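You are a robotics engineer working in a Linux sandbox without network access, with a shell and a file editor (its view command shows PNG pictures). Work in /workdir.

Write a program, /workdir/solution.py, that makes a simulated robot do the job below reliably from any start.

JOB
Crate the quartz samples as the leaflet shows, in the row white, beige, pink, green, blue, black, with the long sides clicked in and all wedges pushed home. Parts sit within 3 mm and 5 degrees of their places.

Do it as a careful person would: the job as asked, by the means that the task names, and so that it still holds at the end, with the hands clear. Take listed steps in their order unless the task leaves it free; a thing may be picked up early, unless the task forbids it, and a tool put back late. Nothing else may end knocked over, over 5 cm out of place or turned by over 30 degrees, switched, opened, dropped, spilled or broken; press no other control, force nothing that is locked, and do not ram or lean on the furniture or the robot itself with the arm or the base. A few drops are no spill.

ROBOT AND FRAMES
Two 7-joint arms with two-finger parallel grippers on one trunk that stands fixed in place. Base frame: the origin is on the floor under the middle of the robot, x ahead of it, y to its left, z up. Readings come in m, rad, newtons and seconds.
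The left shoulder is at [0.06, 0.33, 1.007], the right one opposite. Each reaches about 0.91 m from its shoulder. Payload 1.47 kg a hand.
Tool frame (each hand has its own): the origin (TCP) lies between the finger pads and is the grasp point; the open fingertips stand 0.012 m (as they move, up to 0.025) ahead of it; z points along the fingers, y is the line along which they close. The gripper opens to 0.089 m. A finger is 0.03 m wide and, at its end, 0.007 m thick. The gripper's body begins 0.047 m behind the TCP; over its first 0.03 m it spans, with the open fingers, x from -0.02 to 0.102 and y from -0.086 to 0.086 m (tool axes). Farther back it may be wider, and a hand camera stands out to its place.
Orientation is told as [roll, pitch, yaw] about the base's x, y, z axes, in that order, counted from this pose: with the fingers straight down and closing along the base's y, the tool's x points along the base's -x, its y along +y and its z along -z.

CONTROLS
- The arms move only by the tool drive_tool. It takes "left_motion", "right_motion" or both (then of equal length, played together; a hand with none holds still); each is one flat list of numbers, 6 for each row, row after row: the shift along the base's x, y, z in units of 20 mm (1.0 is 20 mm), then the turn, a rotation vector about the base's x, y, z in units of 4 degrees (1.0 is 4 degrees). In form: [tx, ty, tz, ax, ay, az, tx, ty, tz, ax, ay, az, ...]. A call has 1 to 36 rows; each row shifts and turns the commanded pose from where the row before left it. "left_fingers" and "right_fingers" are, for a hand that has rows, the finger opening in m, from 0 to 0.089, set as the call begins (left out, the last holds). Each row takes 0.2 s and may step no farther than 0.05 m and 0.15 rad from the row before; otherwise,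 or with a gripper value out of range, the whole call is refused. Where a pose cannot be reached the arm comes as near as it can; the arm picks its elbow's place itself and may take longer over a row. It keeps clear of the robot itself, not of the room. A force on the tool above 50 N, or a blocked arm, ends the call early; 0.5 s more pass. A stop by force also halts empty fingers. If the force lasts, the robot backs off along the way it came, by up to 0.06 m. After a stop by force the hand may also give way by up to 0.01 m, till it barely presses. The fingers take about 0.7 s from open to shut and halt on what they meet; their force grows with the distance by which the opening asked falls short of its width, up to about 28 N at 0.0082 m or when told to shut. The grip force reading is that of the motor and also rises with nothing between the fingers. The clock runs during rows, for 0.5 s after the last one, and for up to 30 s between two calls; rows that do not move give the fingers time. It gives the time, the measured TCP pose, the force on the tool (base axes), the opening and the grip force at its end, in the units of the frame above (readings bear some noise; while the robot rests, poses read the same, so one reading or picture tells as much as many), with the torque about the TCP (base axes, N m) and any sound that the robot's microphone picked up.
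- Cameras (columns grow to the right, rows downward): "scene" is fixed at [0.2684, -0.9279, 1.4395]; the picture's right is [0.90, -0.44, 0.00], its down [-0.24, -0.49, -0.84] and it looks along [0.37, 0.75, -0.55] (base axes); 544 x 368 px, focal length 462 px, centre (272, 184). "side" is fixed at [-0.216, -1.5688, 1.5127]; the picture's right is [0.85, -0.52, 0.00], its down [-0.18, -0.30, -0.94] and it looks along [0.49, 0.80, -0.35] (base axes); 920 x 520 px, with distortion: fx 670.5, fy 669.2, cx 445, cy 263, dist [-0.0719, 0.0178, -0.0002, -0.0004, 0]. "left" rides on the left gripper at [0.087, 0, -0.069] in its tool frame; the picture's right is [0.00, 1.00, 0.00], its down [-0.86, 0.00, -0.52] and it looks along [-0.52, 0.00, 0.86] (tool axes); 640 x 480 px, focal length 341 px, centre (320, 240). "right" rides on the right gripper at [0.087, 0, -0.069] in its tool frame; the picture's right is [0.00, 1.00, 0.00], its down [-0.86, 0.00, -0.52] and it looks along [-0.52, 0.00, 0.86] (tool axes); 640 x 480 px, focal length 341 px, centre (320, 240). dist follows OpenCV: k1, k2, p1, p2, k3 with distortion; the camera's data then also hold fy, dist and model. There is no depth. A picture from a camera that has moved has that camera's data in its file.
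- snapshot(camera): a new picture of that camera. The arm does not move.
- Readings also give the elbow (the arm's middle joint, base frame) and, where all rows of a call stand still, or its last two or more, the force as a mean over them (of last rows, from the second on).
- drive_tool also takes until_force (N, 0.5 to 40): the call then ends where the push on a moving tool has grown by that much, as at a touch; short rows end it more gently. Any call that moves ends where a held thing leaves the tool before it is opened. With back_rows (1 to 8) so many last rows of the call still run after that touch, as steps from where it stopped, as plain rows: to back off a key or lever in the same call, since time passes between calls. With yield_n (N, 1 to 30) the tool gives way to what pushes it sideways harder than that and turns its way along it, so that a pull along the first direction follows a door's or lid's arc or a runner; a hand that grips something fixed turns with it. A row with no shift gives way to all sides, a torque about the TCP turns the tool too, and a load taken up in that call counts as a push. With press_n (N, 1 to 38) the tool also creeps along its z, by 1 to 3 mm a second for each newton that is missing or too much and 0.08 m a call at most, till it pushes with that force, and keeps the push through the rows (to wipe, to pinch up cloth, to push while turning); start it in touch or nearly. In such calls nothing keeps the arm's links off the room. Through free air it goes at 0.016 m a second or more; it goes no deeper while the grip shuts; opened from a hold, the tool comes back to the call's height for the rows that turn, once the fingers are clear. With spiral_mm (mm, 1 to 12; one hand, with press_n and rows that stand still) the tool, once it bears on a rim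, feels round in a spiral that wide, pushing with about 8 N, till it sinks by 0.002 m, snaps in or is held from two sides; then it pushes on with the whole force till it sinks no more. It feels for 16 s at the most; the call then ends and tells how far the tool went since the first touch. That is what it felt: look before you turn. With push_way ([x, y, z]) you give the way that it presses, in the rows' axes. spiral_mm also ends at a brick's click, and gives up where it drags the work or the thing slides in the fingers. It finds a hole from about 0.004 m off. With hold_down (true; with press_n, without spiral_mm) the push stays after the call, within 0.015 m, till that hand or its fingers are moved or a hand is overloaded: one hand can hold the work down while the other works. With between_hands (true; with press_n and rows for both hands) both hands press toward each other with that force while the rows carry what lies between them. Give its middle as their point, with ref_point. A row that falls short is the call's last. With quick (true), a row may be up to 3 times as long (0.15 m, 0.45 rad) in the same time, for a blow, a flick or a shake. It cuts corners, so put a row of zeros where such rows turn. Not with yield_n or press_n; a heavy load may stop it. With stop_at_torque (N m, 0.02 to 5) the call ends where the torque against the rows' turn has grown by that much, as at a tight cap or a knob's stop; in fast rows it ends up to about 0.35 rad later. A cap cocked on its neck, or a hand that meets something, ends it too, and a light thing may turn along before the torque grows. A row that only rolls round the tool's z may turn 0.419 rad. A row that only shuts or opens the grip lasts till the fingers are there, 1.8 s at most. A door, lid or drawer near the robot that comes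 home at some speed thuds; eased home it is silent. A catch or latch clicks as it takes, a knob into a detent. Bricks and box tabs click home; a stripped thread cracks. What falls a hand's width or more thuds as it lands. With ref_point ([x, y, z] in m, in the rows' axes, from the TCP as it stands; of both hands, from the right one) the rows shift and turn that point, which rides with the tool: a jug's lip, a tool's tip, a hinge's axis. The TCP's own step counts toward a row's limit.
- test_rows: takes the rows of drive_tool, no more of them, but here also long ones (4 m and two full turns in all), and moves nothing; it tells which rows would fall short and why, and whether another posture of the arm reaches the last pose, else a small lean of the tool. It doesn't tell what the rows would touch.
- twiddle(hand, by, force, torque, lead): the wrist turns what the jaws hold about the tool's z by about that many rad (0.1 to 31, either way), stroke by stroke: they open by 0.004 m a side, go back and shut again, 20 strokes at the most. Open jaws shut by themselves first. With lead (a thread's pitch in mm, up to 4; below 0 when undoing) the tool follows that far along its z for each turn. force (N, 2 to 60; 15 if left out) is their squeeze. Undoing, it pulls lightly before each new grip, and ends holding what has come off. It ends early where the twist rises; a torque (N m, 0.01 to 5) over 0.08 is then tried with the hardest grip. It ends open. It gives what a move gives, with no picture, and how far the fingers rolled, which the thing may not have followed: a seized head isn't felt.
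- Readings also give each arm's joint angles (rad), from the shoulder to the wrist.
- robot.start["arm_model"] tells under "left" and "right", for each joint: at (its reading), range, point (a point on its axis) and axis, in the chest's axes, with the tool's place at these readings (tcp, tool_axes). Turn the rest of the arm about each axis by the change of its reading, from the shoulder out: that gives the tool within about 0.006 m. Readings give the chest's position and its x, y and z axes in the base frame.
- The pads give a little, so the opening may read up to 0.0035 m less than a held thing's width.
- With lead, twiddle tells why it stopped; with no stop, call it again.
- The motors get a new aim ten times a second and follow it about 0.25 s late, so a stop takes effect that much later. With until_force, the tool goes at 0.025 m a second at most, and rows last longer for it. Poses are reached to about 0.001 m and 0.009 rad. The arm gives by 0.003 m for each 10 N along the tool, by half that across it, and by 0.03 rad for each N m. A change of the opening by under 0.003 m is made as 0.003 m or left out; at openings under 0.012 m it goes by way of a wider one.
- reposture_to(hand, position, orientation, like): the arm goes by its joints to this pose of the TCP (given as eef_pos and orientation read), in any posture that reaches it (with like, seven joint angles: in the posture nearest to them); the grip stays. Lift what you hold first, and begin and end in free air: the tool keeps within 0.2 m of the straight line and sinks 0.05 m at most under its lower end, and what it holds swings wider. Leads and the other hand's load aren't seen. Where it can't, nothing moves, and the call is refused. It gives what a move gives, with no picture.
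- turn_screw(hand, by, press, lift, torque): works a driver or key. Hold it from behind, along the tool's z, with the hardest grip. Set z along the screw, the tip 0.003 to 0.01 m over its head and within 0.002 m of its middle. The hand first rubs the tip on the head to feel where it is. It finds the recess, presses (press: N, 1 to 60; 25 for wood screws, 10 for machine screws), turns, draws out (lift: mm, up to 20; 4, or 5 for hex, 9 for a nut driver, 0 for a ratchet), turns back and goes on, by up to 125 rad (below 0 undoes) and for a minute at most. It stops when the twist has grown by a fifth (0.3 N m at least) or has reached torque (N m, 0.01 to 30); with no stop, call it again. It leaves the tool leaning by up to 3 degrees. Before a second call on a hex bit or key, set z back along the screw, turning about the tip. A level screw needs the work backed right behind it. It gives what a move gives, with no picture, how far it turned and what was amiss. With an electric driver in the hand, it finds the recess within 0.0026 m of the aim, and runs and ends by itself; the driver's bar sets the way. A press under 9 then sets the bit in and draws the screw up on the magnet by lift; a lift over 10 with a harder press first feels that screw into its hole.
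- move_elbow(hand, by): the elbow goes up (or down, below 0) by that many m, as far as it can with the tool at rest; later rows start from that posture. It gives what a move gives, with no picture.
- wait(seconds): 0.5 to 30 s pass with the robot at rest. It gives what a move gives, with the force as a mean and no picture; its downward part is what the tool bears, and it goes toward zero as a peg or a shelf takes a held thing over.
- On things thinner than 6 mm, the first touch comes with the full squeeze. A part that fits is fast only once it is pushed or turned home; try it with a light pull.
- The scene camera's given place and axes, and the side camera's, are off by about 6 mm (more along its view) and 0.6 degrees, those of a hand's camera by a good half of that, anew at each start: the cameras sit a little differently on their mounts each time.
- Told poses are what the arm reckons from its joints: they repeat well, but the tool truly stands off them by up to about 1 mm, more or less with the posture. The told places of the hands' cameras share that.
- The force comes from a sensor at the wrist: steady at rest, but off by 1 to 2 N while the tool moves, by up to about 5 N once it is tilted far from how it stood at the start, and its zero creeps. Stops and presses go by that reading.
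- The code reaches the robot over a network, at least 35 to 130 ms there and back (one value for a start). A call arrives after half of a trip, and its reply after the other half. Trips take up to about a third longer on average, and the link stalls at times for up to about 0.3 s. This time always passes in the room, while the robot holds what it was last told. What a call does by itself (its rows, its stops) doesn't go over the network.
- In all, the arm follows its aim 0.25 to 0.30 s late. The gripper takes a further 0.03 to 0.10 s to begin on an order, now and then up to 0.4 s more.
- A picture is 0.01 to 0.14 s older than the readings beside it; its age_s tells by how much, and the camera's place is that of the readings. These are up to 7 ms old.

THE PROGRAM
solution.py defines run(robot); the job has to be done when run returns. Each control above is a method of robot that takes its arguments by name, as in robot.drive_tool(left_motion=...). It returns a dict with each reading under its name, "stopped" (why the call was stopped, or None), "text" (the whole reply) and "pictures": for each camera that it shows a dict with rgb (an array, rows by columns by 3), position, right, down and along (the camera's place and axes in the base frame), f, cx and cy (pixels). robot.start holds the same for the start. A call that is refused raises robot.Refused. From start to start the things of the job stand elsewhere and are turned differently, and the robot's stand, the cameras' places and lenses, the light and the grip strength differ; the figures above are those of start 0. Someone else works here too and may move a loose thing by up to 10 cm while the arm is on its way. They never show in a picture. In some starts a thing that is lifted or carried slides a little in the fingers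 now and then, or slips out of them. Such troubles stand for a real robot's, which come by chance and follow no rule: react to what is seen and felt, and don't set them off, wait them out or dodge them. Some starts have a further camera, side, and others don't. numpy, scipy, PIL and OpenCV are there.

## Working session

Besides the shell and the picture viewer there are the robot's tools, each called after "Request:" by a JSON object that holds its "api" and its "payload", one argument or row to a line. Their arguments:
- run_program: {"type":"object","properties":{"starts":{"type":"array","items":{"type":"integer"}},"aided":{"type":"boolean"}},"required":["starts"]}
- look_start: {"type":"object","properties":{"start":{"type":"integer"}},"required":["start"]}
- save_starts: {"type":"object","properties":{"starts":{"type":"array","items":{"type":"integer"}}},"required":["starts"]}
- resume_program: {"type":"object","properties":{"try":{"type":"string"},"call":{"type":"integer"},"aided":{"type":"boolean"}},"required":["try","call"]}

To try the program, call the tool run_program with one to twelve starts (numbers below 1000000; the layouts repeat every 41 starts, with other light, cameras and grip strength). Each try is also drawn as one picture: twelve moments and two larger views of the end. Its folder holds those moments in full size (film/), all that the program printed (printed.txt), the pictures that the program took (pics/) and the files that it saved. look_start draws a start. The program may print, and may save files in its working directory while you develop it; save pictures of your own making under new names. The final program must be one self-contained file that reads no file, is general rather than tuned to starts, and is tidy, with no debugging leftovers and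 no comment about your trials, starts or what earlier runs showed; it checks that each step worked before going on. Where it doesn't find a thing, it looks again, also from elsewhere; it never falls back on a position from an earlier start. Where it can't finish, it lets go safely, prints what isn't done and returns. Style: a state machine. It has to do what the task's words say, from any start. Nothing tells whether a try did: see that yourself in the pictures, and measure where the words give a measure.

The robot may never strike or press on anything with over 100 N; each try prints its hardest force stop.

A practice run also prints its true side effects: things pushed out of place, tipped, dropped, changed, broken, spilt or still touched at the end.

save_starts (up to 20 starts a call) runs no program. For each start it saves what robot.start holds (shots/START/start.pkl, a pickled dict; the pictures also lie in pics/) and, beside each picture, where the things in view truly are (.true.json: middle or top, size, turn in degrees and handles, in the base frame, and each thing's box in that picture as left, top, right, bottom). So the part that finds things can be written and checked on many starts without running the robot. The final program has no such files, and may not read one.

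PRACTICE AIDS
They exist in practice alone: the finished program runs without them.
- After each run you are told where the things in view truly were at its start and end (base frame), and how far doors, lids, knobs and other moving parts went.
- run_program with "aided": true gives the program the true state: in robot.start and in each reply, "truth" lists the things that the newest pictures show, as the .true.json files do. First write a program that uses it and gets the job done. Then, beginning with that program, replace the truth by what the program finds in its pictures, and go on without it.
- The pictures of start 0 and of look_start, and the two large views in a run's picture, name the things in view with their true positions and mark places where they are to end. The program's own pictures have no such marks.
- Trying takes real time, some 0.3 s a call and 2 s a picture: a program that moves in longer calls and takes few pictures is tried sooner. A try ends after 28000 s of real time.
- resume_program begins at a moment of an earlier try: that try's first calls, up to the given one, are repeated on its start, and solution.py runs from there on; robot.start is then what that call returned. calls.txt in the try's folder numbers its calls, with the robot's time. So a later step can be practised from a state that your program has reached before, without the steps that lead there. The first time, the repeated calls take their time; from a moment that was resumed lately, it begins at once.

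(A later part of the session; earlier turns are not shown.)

Request:
{"api": "run_program", "payload": {
  "starts": [301,306,314,317,320,325,331,338,345,359,364,375]
}}

```text
start 301: the program crashed; ended at 157 s after 57 calls; force stops 0; side effects: none; picture: runs/039_start301/film.png
truly, at the start (base frame, m): notched comb middle [0.5, -0.08, 0.766], turned -90.0 degrees; short crate end middle [0.562, 0.23, 0.798], turned 0.0 degrees; padded batten middle [0.664, 0.394, 0.747], turned 165.0 degrees; notched comb middle [0.544, -0.08, 0.766], turned -90.0 degrees; short crate end middle [0.738, 0.23, 0.798], turned 0.0 degrees; padded batten middle [0.797, 0.023, 0.747], turned -89.0 degrees; white quartz sample middle [0.675, -0.295, 0.786], turned -90.0 degrees; beige quartz sample middle [0.525, -0.295, 0.786], turned -90.0 degrees; pink quartz sample middle [0.775, -0.295, 0.786], turned -90.0 degrees; green quartz sample middle [0.575, -0.295, 0.786], turned -90.0 degrees; blue quartz sample middle [0.725, -0.295, 0.786], turned -90.0 degrees; black quartz sample middle [0.625, -0.295, 0.786], turned -90.0 degrees; slotted crate lid middle [0.633, -0.535, 0.753], turned -124.0 degrees; red crate wedge middle [0.514, 0.091, 0.75], turned 39.0 degrees; red crate wedge middle [0.694, 0.161, 0.75], turned -111.0 degrees; red crate wedge middle [0.61, 0.1, 0.75], turned 22.0 degrees
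truly, at the end (base frame, m): notched comb middle [0.5, -0.08, 0.766], turned -90.0 degrees; short crate end middle [0.562, 0.23, 0.798], turned 0.0 degrees; notched comb middle [0.544, -0.08, 0.766], turned -90.0 degrees; short crate end middle [0.738, 0.23, 0.798], turned 0.0 degrees; padded batten middle [0.797, 0.023, 0.747], turned -89.0 degrees; white quartz sample middle [0.675, -0.295, 0.786], turned -90.0 degrees; beige quartz sample middle [0.525, -0.295, 0.786], turned -90.0 degrees; pink quartz sample middle [0.775, -0.295, 0.786], turned -90.0 degrees; green quartz sample middle [0.575, -0.295, 0.786], turned -90.0 degrees; blue quartz sample middle [0.725, -0.295, 0.786], turned -90.0 degrees; black quartz sample middle [0.625, -0.295, 0.786], turned -90.0 degrees; slotted crate lid middle [0.633, -0.535, 0.753], turned -124.0 degrees; red crate wedge middle [0.514, 0.091, 0.75], turned 39.0 degrees; red crate wedge middle [0.694, 0.161, 0.75], turned -111.0 degrees; red crate wedge middle [0.555, 0.171, 0.75], turned 20.0 degrees; red crate wedge middle [0.477, -0.236, 0.75], turned 30.0 degrees
Trouble in approach: the wedge isn't seen where it was
   ^ 42
Traceback (most recent call last):
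  File "solution.py", line 2665, in run
    dev_run(robot,globals().get('STATE'),first=globals().get('FIRST'))
    ~~~~~~~^^^^^^^^^^^^^^^^^^^^^^^^^^^^^^^^^^^^^^^^^^^^^^^^^^^^^^^^^^^
  File "solution.py", line 2662, in dev_run
    try: job.run(st)
         ~~~~~~~^^^^
  File "solution.py", line 2089, in run
    state = state()
  File "solution.py", line 2643, in g
    return f()
  File "solution.py", line 2149, in clear_the_way
    plans = [plan for plan in match_up(later, self.arms, parts, seats) if plan.cost < AWKWARD]
                              ~~~~~~~~^^^^^^^^^^^^^^^^^^^^^^^^^^^^^^^^
  File "solution.py", line 1728, in match_up
    plans = [[plan_seating(scene, arms, part, seat) for part in parts] for seat in seats]
              ~~~~~~~~~~~~^^^^^^^^^^^^^^^^^^^^^^^^^
  File "solution.py", line 1723, in plan_seating
    return easiest(ways_to_take(arms, part, upright_grips(part.kind, part.kind.leans), aim.obstacles), [aim])
  File "solution.py", line 1701, in easiest
    for floor, taking in takings:
                         ^^^^^^^
  File "solution.py", line 1653, in ways_to_take
    in_the_way = Boxes.joined([obstacles] + [part.boxes] * part.astray)
                                            ~~~~~~~~~~~~~^~~~~~~~~~~~~
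TypeError: can't multiply sequence by non-int of type 'numpy.bool'

start 306: the program crashed; ended at 161 s after 64 calls; force stops 0; side effects: none; picture: runs/039_start306/film.png
truly, at the start (base frame, m): notched comb middle [0.5, -0.031, 0.766], turned -89.0 degrees; short crate end middle [0.562, 0.28, 0.798], turned 0.0 degrees; padded batten middle [0.876, 0.055, 0.747], turned -32.0 degrees; notched comb middle [0.544, -0.03, 0.766], turned -90.0 degrees; short crate end middle [0.738, 0.28, 0.798], turned 0.0 degrees; padded batten middle [0.631, 0.21, 0.747], turned 3.0 degrees; white quartz sample middle [0.675, -0.245, 0.786], turned -90.0 degrees; beige quartz sample middle [0.525, -0.245, 0.786], turned -90.0 degrees; pink quartz sample middle [0.775, -0.245, 0.786], turned -90.0 degrees; green quartz sample middle [0.575, -0.245, 0.786], turned -90.0 degrees; blue quartz sample middle [0.725, -0.245, 0.786], turned -90.0 degrees; black quartz sample middle [0.625, -0.245, 0.786], turned -90.0 degrees; slotted crate lid middle [0.646, -0.499, 0.753], turned -9.0 degrees; red crate wedge middle [0.662, 0.158, 0.75], turned -115.0 degrees; red crate wedge middle [0.741, 0.158, 0.75], turned -89.0 degrees; red crate wedge middle [0.576, 0.152, 0.75], turned 128.0 degrees
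truly, at the end (base frame, m): notched comb middle [0.5, -0.031, 0.766], turned -89.0 degrees; short crate end middle [0.562, 0.28, 0.798], turned 0.0 degrees; padded batten middle [0.86, 0.053, 0.746], turned -31.0 degrees; notched comb middle [0.544, -0.03, 0.766], turned -90.0 degrees; short crate end middle [0.738, 0.28, 0.798], turned 0.0 degrees; padded batten middle [0.631, 0.21, 0.747], turned 3.0 degrees; white quartz sample middle [0.675, -0.245, 0.786], turned -90.0 degrees; beige quartz sample middle [0.525, -0.245, 0.786], turned -90.0 degrees; pink quartz sample middle [0.775, -0.245, 0.786], turned -90.0 degrees; green quartz sample middle [0.575, -0.245, 0.786], turned -90.0 degrees; blue quartz sample middle [0.725, -0.245, 0.786], turned -90.0 degrees; black quartz sample middle [0.625, -0.245, 0.786], turned -90.0 degrees; slotted crate lid middle [0.646, -0.499, 0.753], turned -9.0 degrees; red crate wedge middle [0.662, 0.158, 0.75], turned -115.0 degrees; red crate wedge middle [0.741, 0.158, 0.75], turned -89.0 degrees; red crate wedge middle [0.576, 0.152, 0.75], turned 128.0 degrees
Trouble in carry: stopped on the way: stopped in row 4 (left hand): the held thing left the tool; the commanded pose is now the me
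   ^ 46
STOCK batten True 0 [858.7  53.1 746.1] [-0.    0.99  0.13]
Traceback (most recent call last):
  File "solution.py", line 2665, in run
    dev_run(robot,globals().get('STATE'),first=globals().get('FIRST'))
    ~~~~~~~^^^^^^^^^^^^^^^^^^^^^^^^^^^^^^^^^^^^^^^^^^^^^^^^^^^^^^^^^^^
  File "solution.py", line 2662, in dev_run
    try: job.run(st)
         ~~~~~~~^^^^
  File "solution.py", line 2089, in run
    state = state()
  File "solution.py", line 2643, in g
    return f()
  File "solution.py", line 2518, in rescue
    or plan_rescue(scene, self.arms, part, self.seats_for(part))
       ~~~~~~~~~~~^^^^^^^^^^^^^^^^^^^^^^^^^^^^^^^^^^^^^^^^^^^^^^
  File "solution.py", line 1859, in plan_rescue
    takings = list(ways_to_take(arms, part, grips_from_above(part), scene.obstacles(part)))
  File "solution.py", line 1653, in ways_to_take
    in_the_way = Boxes.joined([obstacles] + [part.boxes] * part.astray)
                                            ~~~~~~~~~~~~~^~~~~~~~~~~~~
TypeError: can't multiply sequence by non-int of type 'numpy.bool'

start 314: the program crashed; ended at 134 s after 50 calls; force stops 0; side effects: none; picture: runs/039_start314/film.png
truly, at the start (base frame, m): notched comb middle [0.5, 0.02, 0.766], turned -90.0 degrees; short crate end middle [0.562, 0.33, 0.798], turned 0.0 degrees; padded batten middle [0.771, 0.274, 0.747], turned -3.0 degrees; notched comb middle [0.544, 0.02, 0.766], turned -90.0 degrees; short crate end middle [0.738, 0.33, 0.798], turned 0.0 degrees; padded batten middle [0.71, 0.23, 0.747], turned 0.0 degrees; white quartz sample middle [0.675, -0.195, 0.786], turned -90.0 degrees; beige quartz sample middle [0.525, -0.195, 0.786], turned -90.0 degrees; pink quartz sample middle [0.775, -0.195, 0.786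], turned -90.0 degrees; green quartz sample middle [0.575, -0.195, 0.786], turned -90.0 degrees; blue quartz sample middle [0.725, -0.195, 0.786], turned -90.0 degrees; black quartz sample middle [0.625, -0.195, 0.786], turned -90.0 degrees; slotted crate lid middle [0.714, -0.406, 0.753], turned -13.0 degrees; red crate wedge middle [0.535, 0.269, 0.75], turned -74.0 degrees; red crate wedge middle [0.832, 0.137, 0.75], turned 65.0 degrees; red crate wedge middle [0.534, 0.15, 0.75], turned -73.0 degrees
truly, at the end (base frame, m): notched comb middle [0.5, 0.02, 0.766], turned -90.0 degrees; short crate end middle [0.562, 0.33, 0.798], turned 0.0 degrees; padded batten middle [0.771, 0.274, 0.747], turned -3.0 degrees; notched comb middle [0.544, 0.02, 0.766], turned -90.0 degrees; short crate end middle [0.738, 0.33, 0.798], turned 0.0 degrees; padded batten middle [0.71, 0.23, 0.747], turned 0.0 degrees; white quartz sample middle [0.675, -0.195, 0.786], turned -90.0 degrees; beige quartz sample middle [0.525, -0.195, 0.786], turned -90.0 degrees; pink quartz sample middle [0.775, -0.195, 0.786], turned -90.0 degrees; green quartz sample middle [0.575, -0.195, 0.786], turned -90.0 degrees; blue quartz sample middle [0.725, -0.195, 0.786], turned -90.0 degrees; black quartz sample middle [0.625, -0.195, 0.786], turned -90.0 degrees; slotted crate lid middle [0.714, -0.406, 0.753], turned -13.0 degrees; red crate wedge middle [0.535, 0.269, 0.75], turned -74.0 degrees; red crate wedge middle [0.52, 0.214, 0.75], turned 91.0 degrees; red crate wedge middle [0.534, 0.15, 0.75], turned -73.0 degrees
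Traceback (most recent call last):
  File "solution.py", line 2665, in run
    dev_run(robot,globals().get('STATE'),first=globals().get('FIRST'))
    ~~~~~~~^^^^^^^^^^^^^^^^^^^^^^^^^^^^^^^^^^^^^^^^^^^^^^^^^^^^^^^^^^^
  File "solution.py", line 2662, in dev_run
    try: job.run(st)
         ~~~~~~~^^^^
  File "solution.py", line 2089, in run
    state = state()
  File "solution.py", line 2643, in g
    return f()
  File "solution.py", line 2149, in clear_the_way
    plans = [plan for plan in match_up(later, self.arms, parts, seats) if plan.cost < AWKWARD]
                              ~~~~~~~~^^^^^^^^^^^^^^^^^^^^^^^^^^^^^^^^
  File "solution.py", line 1728, in match_up
    plans = [[plan_seating(scene, arms, part, seat) for part in parts] for seat in seats]
              ~~~~~~~~~~~~^^^^^^^^^^^^^^^^^^^^^^^^^
  File "solution.py", line 1723, in plan_seating
    return easiest(ways_to_take(arms, part, upright_grips(part.kind, part.kind.leans), aim.obstacles), [aim])
  File "solution.py", line 1701, in easiest
    for floor, taking in takings:
                         ^^^^^^^
  File "solution.py", line 1653, in ways_to_take
    in_the_way = Boxes.joined([obstacles] + [part.boxes] * part.astray)
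                                            ~~~~~~~~~~~~~^~~~~~~~~~~~~
TypeError: can't multiply sequence by non-int of type 'numpy.bool'

start 317: the program crashed; ended at 136 s after 48 calls; force stops 0; side effects: none; picture: runs/039_start317/film.png
truly, at the start (base frame, m): notched comb middle [0.5, 0.02, 0.766], turned -90.0 degrees; short crate end middle [0.562, 0.33, 0.798], turned 0.0 degrees; padded batten middle [0.69, 0.524, 0.747], turned -144.0 degrees; notched comb middle [0.544, 0.02, 0.766], turned -90.0 degrees; short crate end middle [0.738, 0.33, 0.798], turned 0.0 degrees; padded batten middle [0.636, 0.206, 0.747], turned -11.0 degrees; white quartz sample middle [0.675, -0.195, 0.786], turned -90.0 degrees; beige quartz sample middle [0.525, -0.195, 0.786], turned -90.0 degrees; pink quartz sample middle [0.775, -0.195, 0.786], turned -90.0 degrees; green quartz sample middle [0.575, -0.195, 0.786], turned -90.0 degrees; blue quartz sample middle [0.725, -0.195, 0.786], turned -90.0 degrees; black quartz sample middle [0.625, -0.195, 0.786], turned -90.0 degrees; slotted crate lid middle [0.638, -0.433, 0.753], turned -10.0 degrees; red crate wedge middle [0.487, 0.268, 0.75], turned -170.0 degrees; red crate wedge middle [0.595, 0.28, 0.75], turned 159.0 degrees; red crate wedge middle [0.474, 0.178, 0.75], turned -29.0 degrees
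truly, at the end (base frame, m): notched comb middle [0.5, 0.02, 0.766], turned -90.0 degrees; short crate end middle [0.562, 0.33, 0.798], turned 0.0 degrees; padded batten middle [0.69, 0.524, 0.747], turned -144.0 degrees; notched comb middle [0.544, 0.02, 0.766], turned -90.0 degrees; short crate end middle [0.738, 0.33, 0.798], turned 0.0 degrees; padded batten middle [0.636, 0.206, 0.747], turned -11.0 degrees; white quartz sample middle [0.675, -0.195, 0.786], turned -90.0 degrees; beige quartz sample middle [0.525, -0.195, 0.786], turned -90.0 degrees; pink quartz sample middle [0.775, -0.195, 0.786], turned -90.0 degrees; green quartz sample middle [0.575, -0.195, 0.786], turned -90.0 degrees; blue quartz sample middle [0.725, -0.195, 0.786], turned -90.0 degrees; black quartz sample middle [0.625, -0.195, 0.786], turned -90.0 degrees; slotted crate lid middle [0.638, -0.433, 0.753], turned -10.0 degrees; red crate wedge middle [0.487, 0.268, 0.75], turned -170.0 degrees; red crate wedge middle [0.701, -0.309, 0.75], turned 90.0 degrees; red crate wedge middle [0.474, 0.178, 0.75], turned -29.0 degrees
Traceback (most recent call last):
  File "solution.py", line 2665, in run
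    dev_run(robot,globals().get('STATE'),first=globals().get('FIRST'))
    ~~~~~~~^^^^^^^^^^^^^^^^^^^^^^^^^^^^^^^^^^^^^^^^^^^^^^^^^^^^^^^^^^^
  File "solution.py", line 2662, in dev_run
    try: job.run(st)
         ~~~~~~~^^^^
  File "solution.py", line 2089, in run
    state = state()
  File "solution.py", line 2643, in g
    return f()
  File "solution.py", line 2149, in clear_the_way
    plans = [plan for plan in match_up(later, self.arms, parts, seats) if plan.cost < AWKWARD]
                              ~~~~~~~~^^^^^^^^^^^^^^^^^^^^^^^^^^^^^^^^
  File "solution.py", line 1728, in match_up
    plans = [[plan_seating(scene, arms, part, seat) for part in parts] for seat in seats]
              ~~~~~~~~~~~~^^^^^^^^^^^^^^^^^^^^^^^^^
  File "solution.py", line 1723, in plan_seating
    return easiest(ways_to_take(arms, part, upright_grips(part.kind, part.kind.leans), aim.obstacles), [aim])
  File "solution.py", line 1701, in easiest
    for floor, taking in takings:
                         ^^^^^^^
  File "solution.py", line 1653, in ways_to_take
    in_the_way = Boxes.joined([obstacles] + [part.boxes] * part.astray)
                                            ~~~~~~~~~~~~~^~~~~~~~~~~~~
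TypeError: can't multiply sequence by non-int of type 'numpy.bool'

start 320: the program crashed; ended at 136 s after 51 calls; force stops 0; side effects: none; picture: runs/039_start320/film.png
truly, at the start (base frame, m): notched comb middle [0.5, -0.08, 0.766], turned -90.0 degrees; short crate end middle [0.562, 0.23, 0.798], turned 0.0 degrees; padded batten middle [0.642, 0.178, 0.747], turned -2.0 degrees; notched comb middle [0.544, -0.08, 0.766], turned -90.0 degrees; short crate end middle [0.738, 0.23, 0.798], turned 0.0 degrees; padded batten middle [0.456, 0.06, 0.747], turned 86.0 degrees; white quartz sample middle [0.675, -0.295, 0.786], turned -90.0 degrees; beige quartz sample middle [0.525, -0.295, 0.786], turned -90.0 degrees; pink quartz sample middle [0.775, -0.295, 0.786], turned -90.0 degrees; green quartz sample middle [0.575, -0.295, 0.786], turned -90.0 degrees; blue quartz sample middle [0.725, -0.295, 0.786], turned -90.0 degrees; black quartz sample middle [0.625, -0.295, 0.786], turned -90.0 degrees; slotted crate lid middle [0.637, -0.518, 0.753], turned -111.0 degrees; red crate wedge middle [0.739, 0.399, 0.75], turned 8.0 degrees; red crate wedge middle [0.548, 0.103, 0.75], turned -127.0 degrees; red crate wedge middle [0.814, 0.089, 0.75], turned 47.0 degrees
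truly, at the end (base frame, m): notched comb middle [0.5, -0.08, 0.766], turned -90.0 degrees; short crate end middle [0.562, 0.23, 0.798], turned 0.0 degrees; padded batten middle [0.642, 0.178, 0.747], turned -2.0 degrees; notched comb middle [0.544, -0.08, 0.766], turned -90.0 degrees; short crate end middle [0.738, 0.23, 0.798], turned 0.0 degrees; padded batten middle [0.456, 0.06, 0.747], turned 86.0 degrees; white quartz sample middle [0.675, -0.295, 0.786], turned -90.0 degrees; beige quartz sample middle [0.525, -0.295, 0.786], turned -90.0 degrees; pink quartz sample middle [0.775, -0.295, 0.786], turned -90.0 degrees; green quartz sample middle [0.575, -0.295, 0.786], turned -90.0 degrees; blue quartz sample middle [0.725, -0.295, 0.786], turned -90.0 degrees; black quartz sample middle [0.625, -0.295, 0.786], turned -90.0 degrees; slotted crate lid middle [0.637, -0.518, 0.753], turned -111.0 degrees; red crate wedge middle [0.739, 0.399, 0.75], turned 8.0 degrees; red crate wedge middle [0.548, 0.103, 0.75], turned -127.0 degrees; red crate wedge middle [0.64, 0.115, 0.75], turned 90.0 degrees
Traceback (most recent call last):
  File "solution.py", line 2665, in run
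    dev_run(robot,globals().get('STATE'),first=globals().get('FIRST'))
    ~~~~~~~^^^^^^^^^^^^^^^^^^^^^^^^^^^^^^^^^^^^^^^^^^^^^^^^^^^^^^^^^^^
  File "solution.py", line 2662, in dev_run
    try: job.run(st)
         ~~~~~~~^^^^
  File "solution.py", line 2089, in run
    state = state()
  File "solution.py", line 2643, in g
    return f()
  File "solution.py", line 2149, in clear_the_way
    plans = [plan for plan in match_up(later, self.arms, parts, seats) if plan.cost < AWKWARD]
                              ~~~~~~~~^^^^^^^^^^^^^^^^^^^^^^^^^^^^^^^^
  File "solution.py", line 1728, in match_up
    plans = [[plan_seating(scene, arms, part, seat) for part in parts] for seat in seats]
              ~~~~~~~~~~~~^^^^^^^^^^^^^^^^^^^^^^^^^
  File "solution.py", line 1723, in plan_seating
    return easiest(ways_to_take(arms, part, upright_grips(part.kind, part.kind.leans), aim.obstacles), [aim])
  File "solution.py", line 1701, in easiest
    for floor, taking in takings:
                         ^^^^^^^
  File "solution.py", line 1653, in ways_to_take
    in_the_way = Boxes.joined([obstacles] + [part.boxes] * part.astray)
                                            ~~~~~~~~~~~~~^~~~~~~~~~~~~
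TypeError: can't multiply sequence by non-int of type 'numpy.bool'

start 325: the program crashed; ended at 163 s after 63 calls; force stops 0; side effects: none; picture: runs/039_start325/film.png
truly, at the start (base frame, m): notched comb middle [0.5, -0.03, 0.766], turned -90.0 degrees; short crate end middle [0.562, 0.28, 0.798], turned 0.0 degrees; padded batten middle [0.778, 0.239, 0.747], turned 2.0 degrees; notched comb middle [0.544, -0.03, 0.766], turned -90.0 degrees; short crate end middle [0.738, 0.28, 0.798], turned 0.0 degrees; padded batten middle [0.849, 0.175, 0.747], turned 15.0 degrees; white quartz sample middle [0.675, -0.245, 0.786], turned -90.0 degrees; beige quartz sample middle [0.525, -0.245, 0.786], turned -90.0 degrees; pink quartz sample middle [0.775, -0.245, 0.786], turned -90.0 degrees; green quartz sample middle [0.575, -0.245, 0.786], turned -90.0 degrees; blue quartz sample middle [0.725, -0.245, 0.786], turned -90.0 degrees; black quartz sample middle [0.625, -0.245, 0.786], turned -90.0 degrees; slotted crate lid middle [0.624, -0.481, 0.753], turned 163.0 degrees; red crate wedge middle [0.86, 0.015, 0.75], turned -39.0 degrees; red crate wedge middle [0.502, 0.158, 0.75], turned -51.0 degrees; red crate wedge middle [0.526, 0.222, 0.75], turned -42.0 degrees
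truly, at the end (base frame, m): notched comb middle [0.5, -0.03, 0.766], turned -90.0 degrees; short crate end middle [0.562, 0.28, 0.798], turned 0.0 degrees; padded batten middle [0.778, 0.239, 0.747], turned 2.0 degrees; notched comb middle [0.544, -0.03, 0.766], turned -90.0 degrees; short crate end middle [0.738, 0.28, 0.798], turned 0.0 degrees; padded batten middle [0.849, 0.175, 0.747], turned 15.0 degrees; white quartz sample middle [0.675, -0.245, 0.786], turned -90.0 degrees; beige quartz sample middle [0.525, -0.245, 0.786], turned -90.0 degrees; pink quartz sample middle [0.775, -0.245, 0.786], turned -90.0 degrees; green quartz sample middle [0.575, -0.245, 0.786], turned -90.0 degrees; blue quartz sample middle [0.725, -0.245, 0.786], turned -90.0 degrees; black quartz sample middle [0.625, -0.245, 0.786], turned -90.0 degrees; slotted crate lid middle [0.624, -0.481, 0.753], turned 163.0 degrees; red crate wedge middle [0.908, 0.079, 0.75], turned -36.0 degrees; red crate wedge middle [0.502, 0.158, 0.75], turned -51.0 degrees; red crate wedge middle [0.526, 0.222, 0.75], turned -42.0 degrees
Trouble in grip: the fingers didn't shut on the wedge
   ^ 47
Traceback (most recent call last):
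  File "solution.py", line 2665, in run
    dev_run(robot,globals().get('STATE'),first=globals().get('FIRST'))
    ~~~~~~~^^^^^^^^^^^^^^^^^^^^^^^^^^^^^^^^^^^^^^^^^^^^^^^^^^^^^^^^^^^
  File "solution.py", line 2662, in dev_run
    try: job.run(st)
         ~~~~~~~^^^^
  File "solution.py", line 2089, in run
    state = state()
  File "solution.py", line 2643, in g
    return f()
  File "solution.py", line 2149, in clear_the_way
    plans = [plan for plan in match_up(later, self.arms, parts, seats) if plan.cost < AWKWARD]
                              ~~~~~~~~^^^^^^^^^^^^^^^^^^^^^^^^^^^^^^^^
  File "solution.py", line 1728, in match_up
    plans = [[plan_seating(scene, arms, part, seat) for part in parts] for seat in seats]
              ~~~~~~~~~~~~^^^^^^^^^^^^^^^^^^^^^^^^^
  File "solution.py", line 1723, in plan_seating
    return easiest(ways_to_take(arms, part, upright_grips(part.kind, part.kind.leans), aim.obstacles), [aim])
  File "solution.py", line 1701, in easiest
    for floor, taking in takings:
                         ^^^^^^^
  File "solution.py", line 1653, in ways_to_take
    in_the_way = Boxes.joined([obstacles] + [part.boxes] * part.astray)
                                            ~~~~~~~~~~~~~^~~~~~~~~~~~~
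TypeError: can't multiply sequence by non-int of type 'numpy.bool'

start 331: the program crashed; ended at 118 s after 49 calls; force stops 0; side effects: none; picture: runs/039_start331/film.png
truly, at the start (base frame, m): notched comb middle [0.45, 0.02, 0.766], turned -90.0 degrees; short crate end middle [0.512, 0.33, 0.798], turned 0.0 degrees; padded batten middle [0.787, 0.077, 0.747], turned -88.0 degrees; notched comb middle [0.494, 0.02, 0.766], turned -90.0 degrees; short crate end middle [0.688, 0.33, 0.798], turned 0.0 degrees; padded batten middle [0.644, 0.23, 0.747], turned -25.0 degrees; white quartz sample middle [0.625, -0.195, 0.786], turned -90.0 degrees; beige quartz sample middle [0.475, -0.195, 0.786], turned -90.0 degrees; pink quartz sample middle [0.725, -0.195, 0.786], turned -90.0 degrees; green quartz sample middle [0.525, -0.195, 0.786], turned -90.0 degrees; blue quartz sample middle [0.675, -0.195, 0.786], turned -90.0 degrees; black quartz sample middle [0.575, -0.195, 0.786], turned -90.0 degrees; slotted crate lid middle [0.597, -0.437, 0.753], turned 137.0 degrees; red crate wedge middle [0.494, 0.165, 0.75], turned 14.0 degrees; red crate wedge middle [0.417, -0.043, 0.75], turned -9.0 degrees; red crate wedge middle [0.424, -0.137, 0.75], turned 170.0 degrees
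truly, at the end (base frame, m): notched comb middle [0.45, 0.02, 0.766], turned -90.0 degrees; short crate end middle [0.512, 0.33, 0.798], turned 0.0 degrees; padded batten middle [0.758, 0.265, 0.747], turned -2.0 degrees; notched comb middle [0.494, 0.02, 0.766], turned -90.0 degrees; short crate end middle [0.688, 0.33, 0.798], turned 0.0 degrees; padded batten middle [0.63, 0.235, 0.747], turned -26.0 degrees; white quartz sample middle [0.625, -0.195, 0.786], turned -90.0 degrees; beige quartz sample middle [0.475, -0.195, 0.786], turned -90.0 degrees; pink quartz sample middle [0.725, -0.195, 0.786], turned -90.0 degrees; green quartz sample middle [0.525, -0.195, 0.786], turned -90.0 degrees; blue quartz sample middle [0.675, -0.195, 0.786], turned -90.0 degrees; black quartz sample middle [0.575, -0.195, 0.786], turned -90.0 degrees; slotted crate lid middle [0.597, -0.437, 0.753], turned 137.0 degrees; red crate wedge middle [0.725, 0.499, 0.75], turned -68.0 degrees; red crate wedge middle [0.494, 0.165, 0.75], turned 14.0 degrees; red crate wedge middle [0.417, -0.043, 0.75], turned -9.0 degrees
Traceback (most recent call last):
  File "solution.py", line 2665, in run
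    dev_run(robot,globals().get('STATE'),first=globals().get('FIRST'))
    ~~~~~~~^^^^^^^^^^^^^^^^^^^^^^^^^^^^^^^^^^^^^^^^^^^^^^^^^^^^^^^^^^^
  File "solution.py", line 2662, in dev_run
    try: job.run(st)
         ~~~~~~~^^^^
  File "solution.py", line 2089, in run
    state = state()
  File "solution.py", line 2643, in g
    return f()
  File "solution.py", line 2149, in clear_the_way
    plans = [plan for plan in match_up(later, self.arms, parts, seats) if plan.cost < AWKWARD]
                              ~~~~~~~~^^^^^^^^^^^^^^^^^^^^^^^^^^^^^^^^
  File "solution.py", line 1728, in match_up
    plans = [[plan_seating(scene, arms, part, seat) for part in parts] for seat in seats]
              ~~~~~~~~~~~~^^^^^^^^^^^^^^^^^^^^^^^^^
  File "solution.py", line 1723, in plan_seating
    return easiest(ways_to_take(arms, part, upright_grips(part.kind, part.kind.leans), aim.obstacles), [aim])
  File "solution.py", line 1701, in easiest
    for floor, taking in takings:
                         ^^^^^^^
  File "solution.py", line 1653, in ways_to_take
    in_the_way = Boxes.joined([obstacles] + [part.boxes] * part.astray)
                                            ~~~~~~~~~~~~~^~~~~~~~~~~~~
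TypeError: can't multiply sequence by non-int of type 'numpy.bool'

start 338: the program crashed; ended at 125 s after 52 calls; force stops 0; side effects: none; picture: runs/039_start338/film.png
truly, at the start (base frame, m): notched comb middle [0.45, 0.12, 0.766], turned -90.0 degrees; short crate end middle [0.512, 0.43, 0.798], turned 0.0 degrees; padded batten middle [0.693, 0.369, 0.747], turned -6.0 degrees; notched comb middle [0.494, 0.12, 0.766], turned -90.0 degrees; short crate end middle [0.688, 0.43, 0.798], turned 0.0 degrees; padded batten middle [0.815, 0.182, 0.747], turned 58.0 degrees; white quartz sample middle [0.625, -0.095, 0.786], turned -90.0 degrees; beige quartz sample middle [0.475, -0.095, 0.786], turned -90.0 degrees; pink quartz sample middle [0.725, -0.095, 0.786], turned -90.0 degrees; green quartz sample middle [0.525, -0.095, 0.786], turned -90.0 degrees; blue quartz sample middle [0.675, -0.095, 0.786], turned -90.0 degrees; black quartz sample middle [0.575, -0.095, 0.786], turned -90.0 degrees; slotted crate lid middle [0.628, -0.335, 0.753], turned 116.0 degrees; red crate wedge middle [0.467, 0.282, 0.75], turned -11.0 degrees; red crate wedge middle [0.611, 0.304, 0.75], turned -78.0 degrees; red crate wedge middle [0.525, 0.303, 0.75], turned -29.0 degrees
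truly, at the end (base frame, m): notched comb middle [0.45, 0.12, 0.766], turned -90.0 degrees; short crate end middle [0.512, 0.43, 0.798], turned 0.0 degrees; padded batten middle [0.693, 0.369, 0.747], turned -6.0 degrees; notched comb middle [0.494, 0.12, 0.766], turned -90.0 degrees; short crate end middle [0.688, 0.43, 0.798], turned 0.0 degrees; padded batten middle [0.574, 0.588, 0.747], turned 0.0 degrees; white quartz sample middle [0.625, -0.095, 0.786], turned -90.0 degrees; beige quartz sample middle [0.475, -0.095, 0.786], turned -90.0 degrees; pink quartz sample middle [0.725, -0.095, 0.786], turned -90.0 degrees; green quartz sample middle [0.525, -0.095, 0.786], turned -90.0 degrees; blue quartz sample middle [0.675, -0.095, 0.786], turned -90.0 degrees; black quartz sample middle [0.575, -0.095, 0.786], turned -90.0 degrees; slotted crate lid middle [0.628, -0.335, 0.753], turned 116.0 degrees; red crate wedge middle [0.467, 0.282, 0.75], turned -11.0 degrees; red crate wedge middle [0.611, 0.304, 0.75], turned -78.0 degrees; red crate wedge middle [0.525, 0.303, 0.75], turned -29.0 degrees
Traceback (most recent call last):
  File "solution.py", line 2665, in run
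    dev_run(robot,globals().get('STATE'),first=globals().get('FIRST'))
    ~~~~~~~^^^^^^^^^^^^^^^^^^^^^^^^^^^^^^^^^^^^^^^^^^^^^^^^^^^^^^^^^^^
  File "solution.py", line 2662, in dev_run
    try: job.run(st)
         ~~~~~~~^^^^
  File "solution.py", line 2089, in run
    state = state()
  File "solution.py", line 2643, in g
    return f()
  File "solution.py", line 2149, in clear_the_way
    plans = [plan for plan in match_up(later, self.arms, parts, seats) if plan.cost < AWKWARD]
                              ~~~~~~~~^^^^^^^^^^^^^^^^^^^^^^^^^^^^^^^^
  File "solution.py", line 1728, in match_up
    plans = [[plan_seating(scene, arms, part, seat) for part in parts] for seat in seats]
              ~~~~~~~~~~~~^^^^^^^^^^^^^^^^^^^^^^^^^
  File "solution.py", line 1723, in plan_seating
    return easiest(ways_to_take(arms, part, upright_grips(part.kind, part.kind.leans), aim.obstacles), [aim])
  File "solution.py", line 1701, in easiest
    for floor, taking in takings:
                         ^^^^^^^
  File "solution.py", line 1653, in ways_to_take
    in_the_way = Boxes.joined([obstacles] + [part.boxes] * part.astray)
                                            ~~~~~~~~~~~~~^~~~~~~~~~~~~
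TypeError: can't multiply sequence by non-int of type 'numpy.bool'

start 345: the program crashed; ended at 145 s after 57 calls; force stops 0; side effects: none; picture: runs/039_start345/film.png
truly, at the start (base frame, m): notched comb middle [0.45, -0.08, 0.766], turned -90.0 degrees; short crate end middle [0.512, 0.23, 0.798], turned 0.0 degrees; padded batten middle [0.668, 0.173, 0.747], turned -4.0 degrees; notched comb middle [0.494, -0.08, 0.766], turned -90.0 degrees; short crate end middle [0.688, 0.23, 0.798], turned 0.0 degrees; padded batten middle [0.684, 0.102, 0.747], turned -2.0 degrees; white quartz sample middle [0.625, -0.295, 0.786], turned -90.0 degrees; beige quartz sample middle [0.475, -0.295, 0.786], turned -90.0 degrees; pink quartz sample middle [0.725, -0.295, 0.786], turned -90.0 degrees; green quartz sample middle [0.525, -0.295, 0.786], turned -90.0 degrees; blue quartz sample middle [0.675, -0.295, 0.786], turned -90.0 degrees; black quartz sample middle [0.575, -0.295, 0.786], turned -90.0 degrees; slotted crate lid middle [0.608, -0.539, 0.753], turned 127.0 degrees; red crate wedge middle [0.461, 0.159, 0.75], turned -97.0 degrees; red crate wedge middle [0.813, 0.029, 0.75], turned 55.0 degrees; red crate wedge middle [0.508, 0.071, 0.75], turned 175.0 degrees
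truly, at the end (base frame, m): notched comb middle [0.45, -0.08, 0.766], turned -90.0 degrees; short crate end middle [0.512, 0.23, 0.798], turned 0.0 degrees; padded batten middle [0.668, 0.173, 0.747], turned -4.0 degrees; notched comb middle [0.494, -0.08, 0.766], turned -90.0 degrees; short crate end middle [0.688, 0.23, 0.798], turned 0.0 degrees; padded batten middle [0.684, 0.102, 0.747], turned -2.0 degrees; white quartz sample middle [0.625, -0.295, 0.786], turned -90.0 degrees; beige quartz sample middle [0.475, -0.295, 0.786], turned -90.0 degrees; pink quartz sample middle [0.725, -0.295, 0.786], turned -90.0 degrees; green quartz sample middle [0.525, -0.295, 0.786], turned -90.0 degrees; blue quartz sample middle [0.675, -0.295, 0.786], turned -90.0 degrees; black quartz sample middle [0.575, -0.295, 0.786], turned -90.0 degrees; slotted crate lid middle [0.608, -0.539, 0.753], turned 127.0 degrees; red crate wedge middle [0.461, 0.159, 0.75], turned -97.0 degrees; red crate wedge middle [0.854, 0.065, 0.75], turned 59.0 degrees; red crate wedge middle [0.508, 0.071, 0.75], turned 175.0 degrees
Trouble in approach: the wedge isn't seen where it was
   ^ 41
Traceback (most recent call last):
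  File "solution.py", line 2665, in run
    dev_run(robot,globals().get('STATE'),first=globals().get('FIRST'))
    ~~~~~~~^^^^^^^^^^^^^^^^^^^^^^^^^^^^^^^^^^^^^^^^^^^^^^^^^^^^^^^^^^^
  File "solution.py", line 2662, in dev_run
    try: job.run(st)
         ~~~~~~~^^^^
  File "solution.py", line 2089, in run
    state = state()
  File "solution.py", line 2643, in g
    return f()
  File "solution.py", line 2149, in clear_the_way
    plans = [plan for plan in match_up(later, self.arms, parts, seats) if plan.cost < AWKWARD]
                              ~~~~~~~~^^^^^^^^^^^^^^^^^^^^^^^^^^^^^^^^
  File "solution.py", line 1728, in match_up
    plans = [[plan_seating(scene, arms, part, seat) for part in parts] for seat in seats]
              ~~~~~~~~~~~~^^^^^^^^^^^^^^^^^^^^^^^^^
  File "solution.py", line 1723, in plan_seating
    return easiest(ways_to_take(arms, part, upright_grips(part.kind, part.kind.leans), aim.obstacles), [aim])
  File "solution.py", line 1701, in easiest
    for floor, taking in takings:
                         ^^^^^^^
  File "solution.py", line 1653, in ways_to_take
    in_the_way = Boxes.joined([obstacles] + [part.boxes] * part.astray)
                                            ~~~~~~~~~~~~~^~~~~~~~~~~~~
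TypeError: can't multiply sequence by non-int of type 'numpy.bool'

start 359: the program crashed; ended at 1240 s after 460 calls; force stops 0; side effects: none; picture: runs/039_start359/film.png
truly, at the start (base frame, m): notched comb middle [0.35, -0.03, 0.766], turned -90.0 degrees; short crate end middle [0.412, 0.28, 0.798], turned 0.0 degrees; padded batten middle [0.601, 0.436, 0.747], turned -176.0 degrees; notched comb middle [0.394, -0.03, 0.766], turned -90.0 degrees; short crate end middle [0.588, 0.28, 0.798], turned 0.0 degrees; padded batten middle [0.56, 0.227, 0.747], turned -4.0 degrees; white quartz sample middle [0.525, -0.245, 0.786], turned -90.0 degrees; beige quartz sample middle [0.375, -0.245, 0.786], turned -90.0 degrees; pink quartz sample middle [0.625, -0.245, 0.786], turned -90.0 degrees; green quartz sample middle [0.425, -0.245, 0.786], turned -90.0 degrees; blue quartz sample middle [0.575, -0.245, 0.786], turned -90.0 degrees; black quartz sample middle [0.475, -0.245, 0.786], turned -90.0 degrees; slotted crate lid middle [0.464, -0.448, 0.753], turned -164.0 degrees; red crate wedge middle [0.39, 0.118, 0.75], turned -139.0 degrees; red crate wedge middle [0.346, 0.212, 0.75], turned 18.0 degrees; red crate wedge middle [0.559, 0.154, 0.75], turned 30.0 degrees
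truly, at the end (base frame, m): notched comb middle [0.551, -0.03, 0.785], turned -90.0 degrees; short crate end middle [0.525, 0.074, 0.828], turned 0.0 degrees; notched comb middle [0.499, -0.03, 0.785], turned 91.0 degrees; short crate end middle [0.525, -0.135, 0.828], turned 0.0 degrees; padded batten middle [0.499, -0.03, 0.872], turned -90.0 degrees; white quartz sample middle [0.525, 0.052, 0.824], turned 1.0 degrees; beige quartz sample middle [0.525, 0.019, 0.824], turned 0.0 degrees; pink quartz sample middle [0.525, -0.013, 0.824], turned 0.0 degrees; green quartz sample middle [0.527, -0.047, 0.824], turned 0.0 degrees; blue quartz sample middle [0.526, -0.08, 0.824], turned 0.0 degrees; black quartz sample middle [0.526, -0.112, 0.824], turned 0.0 degrees; slotted crate lid middle [0.524, -0.03, 0.894], turned -90.0 degrees; red crate wedge middle [0.579, -0.084, 0.899], turned 90.0 degrees; red crate wedge middle [0.346, 0.212, 0.75], turned 18.0 degrees; red crate wedge middle [0.655, 0.143, 0.75], turned 31.0 degrees; red crate wedge middle [0.579, 0.025, 0.899], turned 90.0 degrees
Trouble in carry: stopped on the way: stopped in row 11 (left hand): the held thing left the tool; the commanded pose is now the m
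   ^ 52
STOCK comb True 0 [503.8 -36.2 780.4] [-0.    1.   -0.01]
== #160 HAND fetch comb fetch-astray w30: right tilt180 lean-90 tw0 x49 z26 open54 cost5.6
== #171 near comb fetch-astray w9: left tilt16 lean0 tw0 x-3 z48 open33 cost0.4
Trouble in approach: the wedge isn't seen where it was
   ^ 439
Traceback (most recent call last):
  File "solution.py", line 2665, in run
    dev_run(robot,globals().get('STATE'),first=globals().get('FIRST'))
    ~~~~~~~^^^^^^^^^^^^^^^^^^^^^^^^^^^^^^^^^^^^^^^^^^^^^^^^^^^^^^^^^^^
  File "solution.py", line 2662, in dev_run
    try: job.run(st)
         ~~~~~~~^^^^
  File "solution.py", line 2089, in run
    state = state()
  File "solution.py", line 2643, in g
    return f()
  File "solution.py", line 2176, in choose
    plans = match_up(self.scene, self.arms, parts, seats)
  File "solution.py", line 1728, in match_up
    plans = [[plan_seating(scene, arms, part, seat) for part in parts] for seat in seats]
              ~~~~~~~~~~~~^^^^^^^^^^^^^^^^^^^^^^^^^
  File "solution.py", line 1723, in plan_seating
    return easiest(ways_to_take(arms, part, upright_grips(part.kind, part.kind.leans), aim.obstacles), [aim])
  File "solution.py", line 1701, in easiest
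    for floor, taking in takings:
                         ^^^^^^^
  File "solution.py", line 1653, in ways_to_take
    in_the_way = Boxes.joined([obstacles] + [part.boxes] * part.astray)
                                            ~~~~~~~~~~~~~^~~~~~~~~~~~~
TypeError: can't multiply sequence by non-int of type 'numpy.bool'

start 364: the program ran to its end; ended at 877 s after 385 calls; force stops 0; side effects: none; picture: runs/039_start364/film.png
truly, at the start (base frame, m): notched comb middle [0.4, -0.03, 0.766], turned -90.0 degrees; short crate end middle [0.462, 0.28, 0.798], turned 0.0 degrees; padded batten middle [0.638, 0.224, 0.747], turned 174.0 degrees; notched comb middle [0.444, -0.03, 0.766], turned -90.0 degrees; short crate end middle [0.638, 0.28, 0.798], turned 0.0 degrees; padded batten middle [0.682, 0.151, 0.747], turned 12.0 degrees; white quartz sample middle [0.575, -0.245, 0.786], turned -90.0 degrees; beige quartz sample middle [0.425, -0.245, 0.786], turned -90.0 degrees; pink quartz sample middle [0.675, -0.245, 0.786], turned -90.0 degrees; green quartz sample middle [0.475, -0.245, 0.786], turned -90.0 degrees; blue quartz sample middle [0.625, -0.245, 0.786], turned -90.0 degrees; black quartz sample middle [0.525, -0.245, 0.786], turned -90.0 degrees; slotted crate lid middle [0.603, -0.495, 0.753], turned 9.0 degrees; red crate wedge middle [0.339, -0.021, 0.75], turned 15.0 degrees; red crate wedge middle [0.433, 0.213, 0.75], turned 149.0 degrees; red crate wedge middle [0.44, 0.136, 0.75], turned 104.0 degrees
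truly, at the end (base frame, m): notched comb middle [0.549, -0.03, 0.785], turned -90.0 degrees; short crate end middle [0.575, 0.075, 0.828], turned 0.0 degrees; padded batten middle [0.601, -0.031, 0.872], turned -90.0 degrees; notched comb middle [0.601, -0.03, 0.785], turned -91.0 degrees; short crate end middle [0.575, -0.135, 0.828], turned 0.0 degrees; padded batten middle [0.549, -0.029, 0.872], turned -90.0 degrees; white quartz sample middle [0.576, 0.053, 0.824], turned -1.0 degrees; beige quartz sample middle [0.576, 0.02, 0.824], turned 0.0 degrees; pink quartz sample middle [0.576, -0.014, 0.824], turned 0.0 degrees; green quartz sample middle [0.576, -0.047, 0.824], turned 0.0 degrees; blue quartz sample middle [0.576, -0.079, 0.824], turned -1.0 degrees; black quartz sample middle [0.576, -0.112, 0.824], turned 0.0 degrees; slotted crate lid middle [0.575, -0.03, 0.894], turned 90.0 degrees; red crate wedge middle [0.629, 0.025, 0.899], turned 90.0 degrees; red crate wedge middle [0.521, -0.086, 0.899], turned -90.0 degrees; red crate wedge middle [0.629, -0.084, 0.899], turned 90.0 degrees
The samples are crated.

start 375: the program crashed; ended at 128 s after 52 calls; force stops 0; side effects: none; picture: runs/039_start375/film.png
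truly, at the start (base frame, m): notched comb middle [0.45, 0.12, 0.766], turned -90.0 degrees; short crate end middle [0.512, 0.43, 0.798], turned 0.0 degrees; padded batten middle [0.657, 0.377, 0.747], turned -1.0 degrees; notched comb middle [0.494, 0.12, 0.766], turned -90.0 degrees; short crate end middle [0.688, 0.43, 0.798], turned 0.0 degrees; padded batten middle [0.749, 0.23, 0.747], turned 80.0 degrees; white quartz sample middle [0.625, -0.095, 0.786], turned -90.0 degrees; beige quartz sample middle [0.475, -0.095, 0.786], turned -90.0 degrees; pink quartz sample middle [0.725, -0.095, 0.786], turned -90.0 degrees; green quartz sample middle [0.525, -0.095, 0.786], turned -90.0 degrees; blue quartz sample middle [0.675, -0.095, 0.786], turned -90.0 degrees; black quartz sample middle [0.575, -0.095, 0.786], turned -90.0 degrees; slotted crate lid middle [0.618, -0.326, 0.753], turned 72.0 degrees; red crate wedge middle [0.497, 0.299, 0.75], turned -47.0 degrees; red crate wedge middle [0.444, 0.356, 0.75], turned 1.0 degrees; red crate wedge middle [0.523, 0.582, 0.75], turned 73.0 degrees
truly, at the end (base frame, m): notched comb middle [0.45, 0.12, 0.766], turned -90.0 degrees; short crate end middle [0.512, 0.43, 0.798], turned 0.0 degrees; padded batten middle [0.657, 0.377, 0.747], turned -1.0 degrees; notched comb middle [0.494, 0.12, 0.766], turned -90.0 degrees; short crate end middle [0.688, 0.43, 0.798], turned 0.0 degrees; padded batten middle [0.749, 0.23, 0.747], turned 80.0 degrees; white quartz sample middle [0.625, -0.095, 0.786], turned -90.0 degrees; beige quartz sample middle [0.475, -0.095, 0.786], turned -90.0 degrees; pink quartz sample middle [0.725, -0.095, 0.786], turned -90.0 degrees; green quartz sample middle [0.525, -0.095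, 0.786], turned -90.0 degrees; blue quartz sample middle [0.675, -0.095, 0.786], turned -90.0 degrees; black quartz sample middle [0.575, -0.095, 0.786], turned -90.0 degrees; slotted crate lid middle [0.618, -0.326, 0.753], turned 72.0 degrees; red crate wedge middle [0.497, 0.299, 0.75], turned -47.0 degrees; red crate wedge middle [0.444, 0.356, 0.75], turned 1.0 degrees; red crate wedge middle [0.523, 0.582, 0.75], turned 73.0 degrees
Traceback (most recent call last):
  File "solution.py", line 2665, in run
    dev_run(robot,globals().get('STATE'),first=globals().get('FIRST'))
    ~~~~~~~^^^^^^^^^^^^^^^^^^^^^^^^^^^^^^^^^^^^^^^^^^^^^^^^^^^^^^^^^^^
  File "solution.py", line 2662, in dev_run
    try: job.run(st)
         ~~~~~~~^^^^
  File "solution.py", line 2089, in run
    state = state()
  File "solution.py", line 2643, in g
    return f()
  File "solution.py", line 2149, in clear_the_way
    plans = [plan for plan in match_up(later, self.arms, parts, seats) if plan.cost < AWKWARD]
                              ~~~~~~~~^^^^^^^^^^^^^^^^^^^^^^^^^^^^^^^^
  File "solution.py", line 1728, in match_up
    plans = [[plan_seating(scene, arms, part, seat) for part in parts] for seat in seats]
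              ~~~~~~~~~~~~^^^^^^^^^^^^^^^^^^^^^^^^^
  File "solution.py", line 1723, in plan_seating
    return easiest(ways_to_take(arms, part, upright_grips(part.kind, part.kind.leans), aim.obstacles), [aim])
  File "solution.py", line 1701, in easiest
    for floor, taking in takings:
                         ^^^^^^^
  File "solution.py", line 1653, in ways_to_take
    in_the_way = Boxes.joined([obstacles] + [part.boxes] * part.astray)
                                            ~~~~~~~~~~~~~^~~~~~~~~~~~~
TypeError: can't multiply sequence by non-int of type 'numpy.bool'
```

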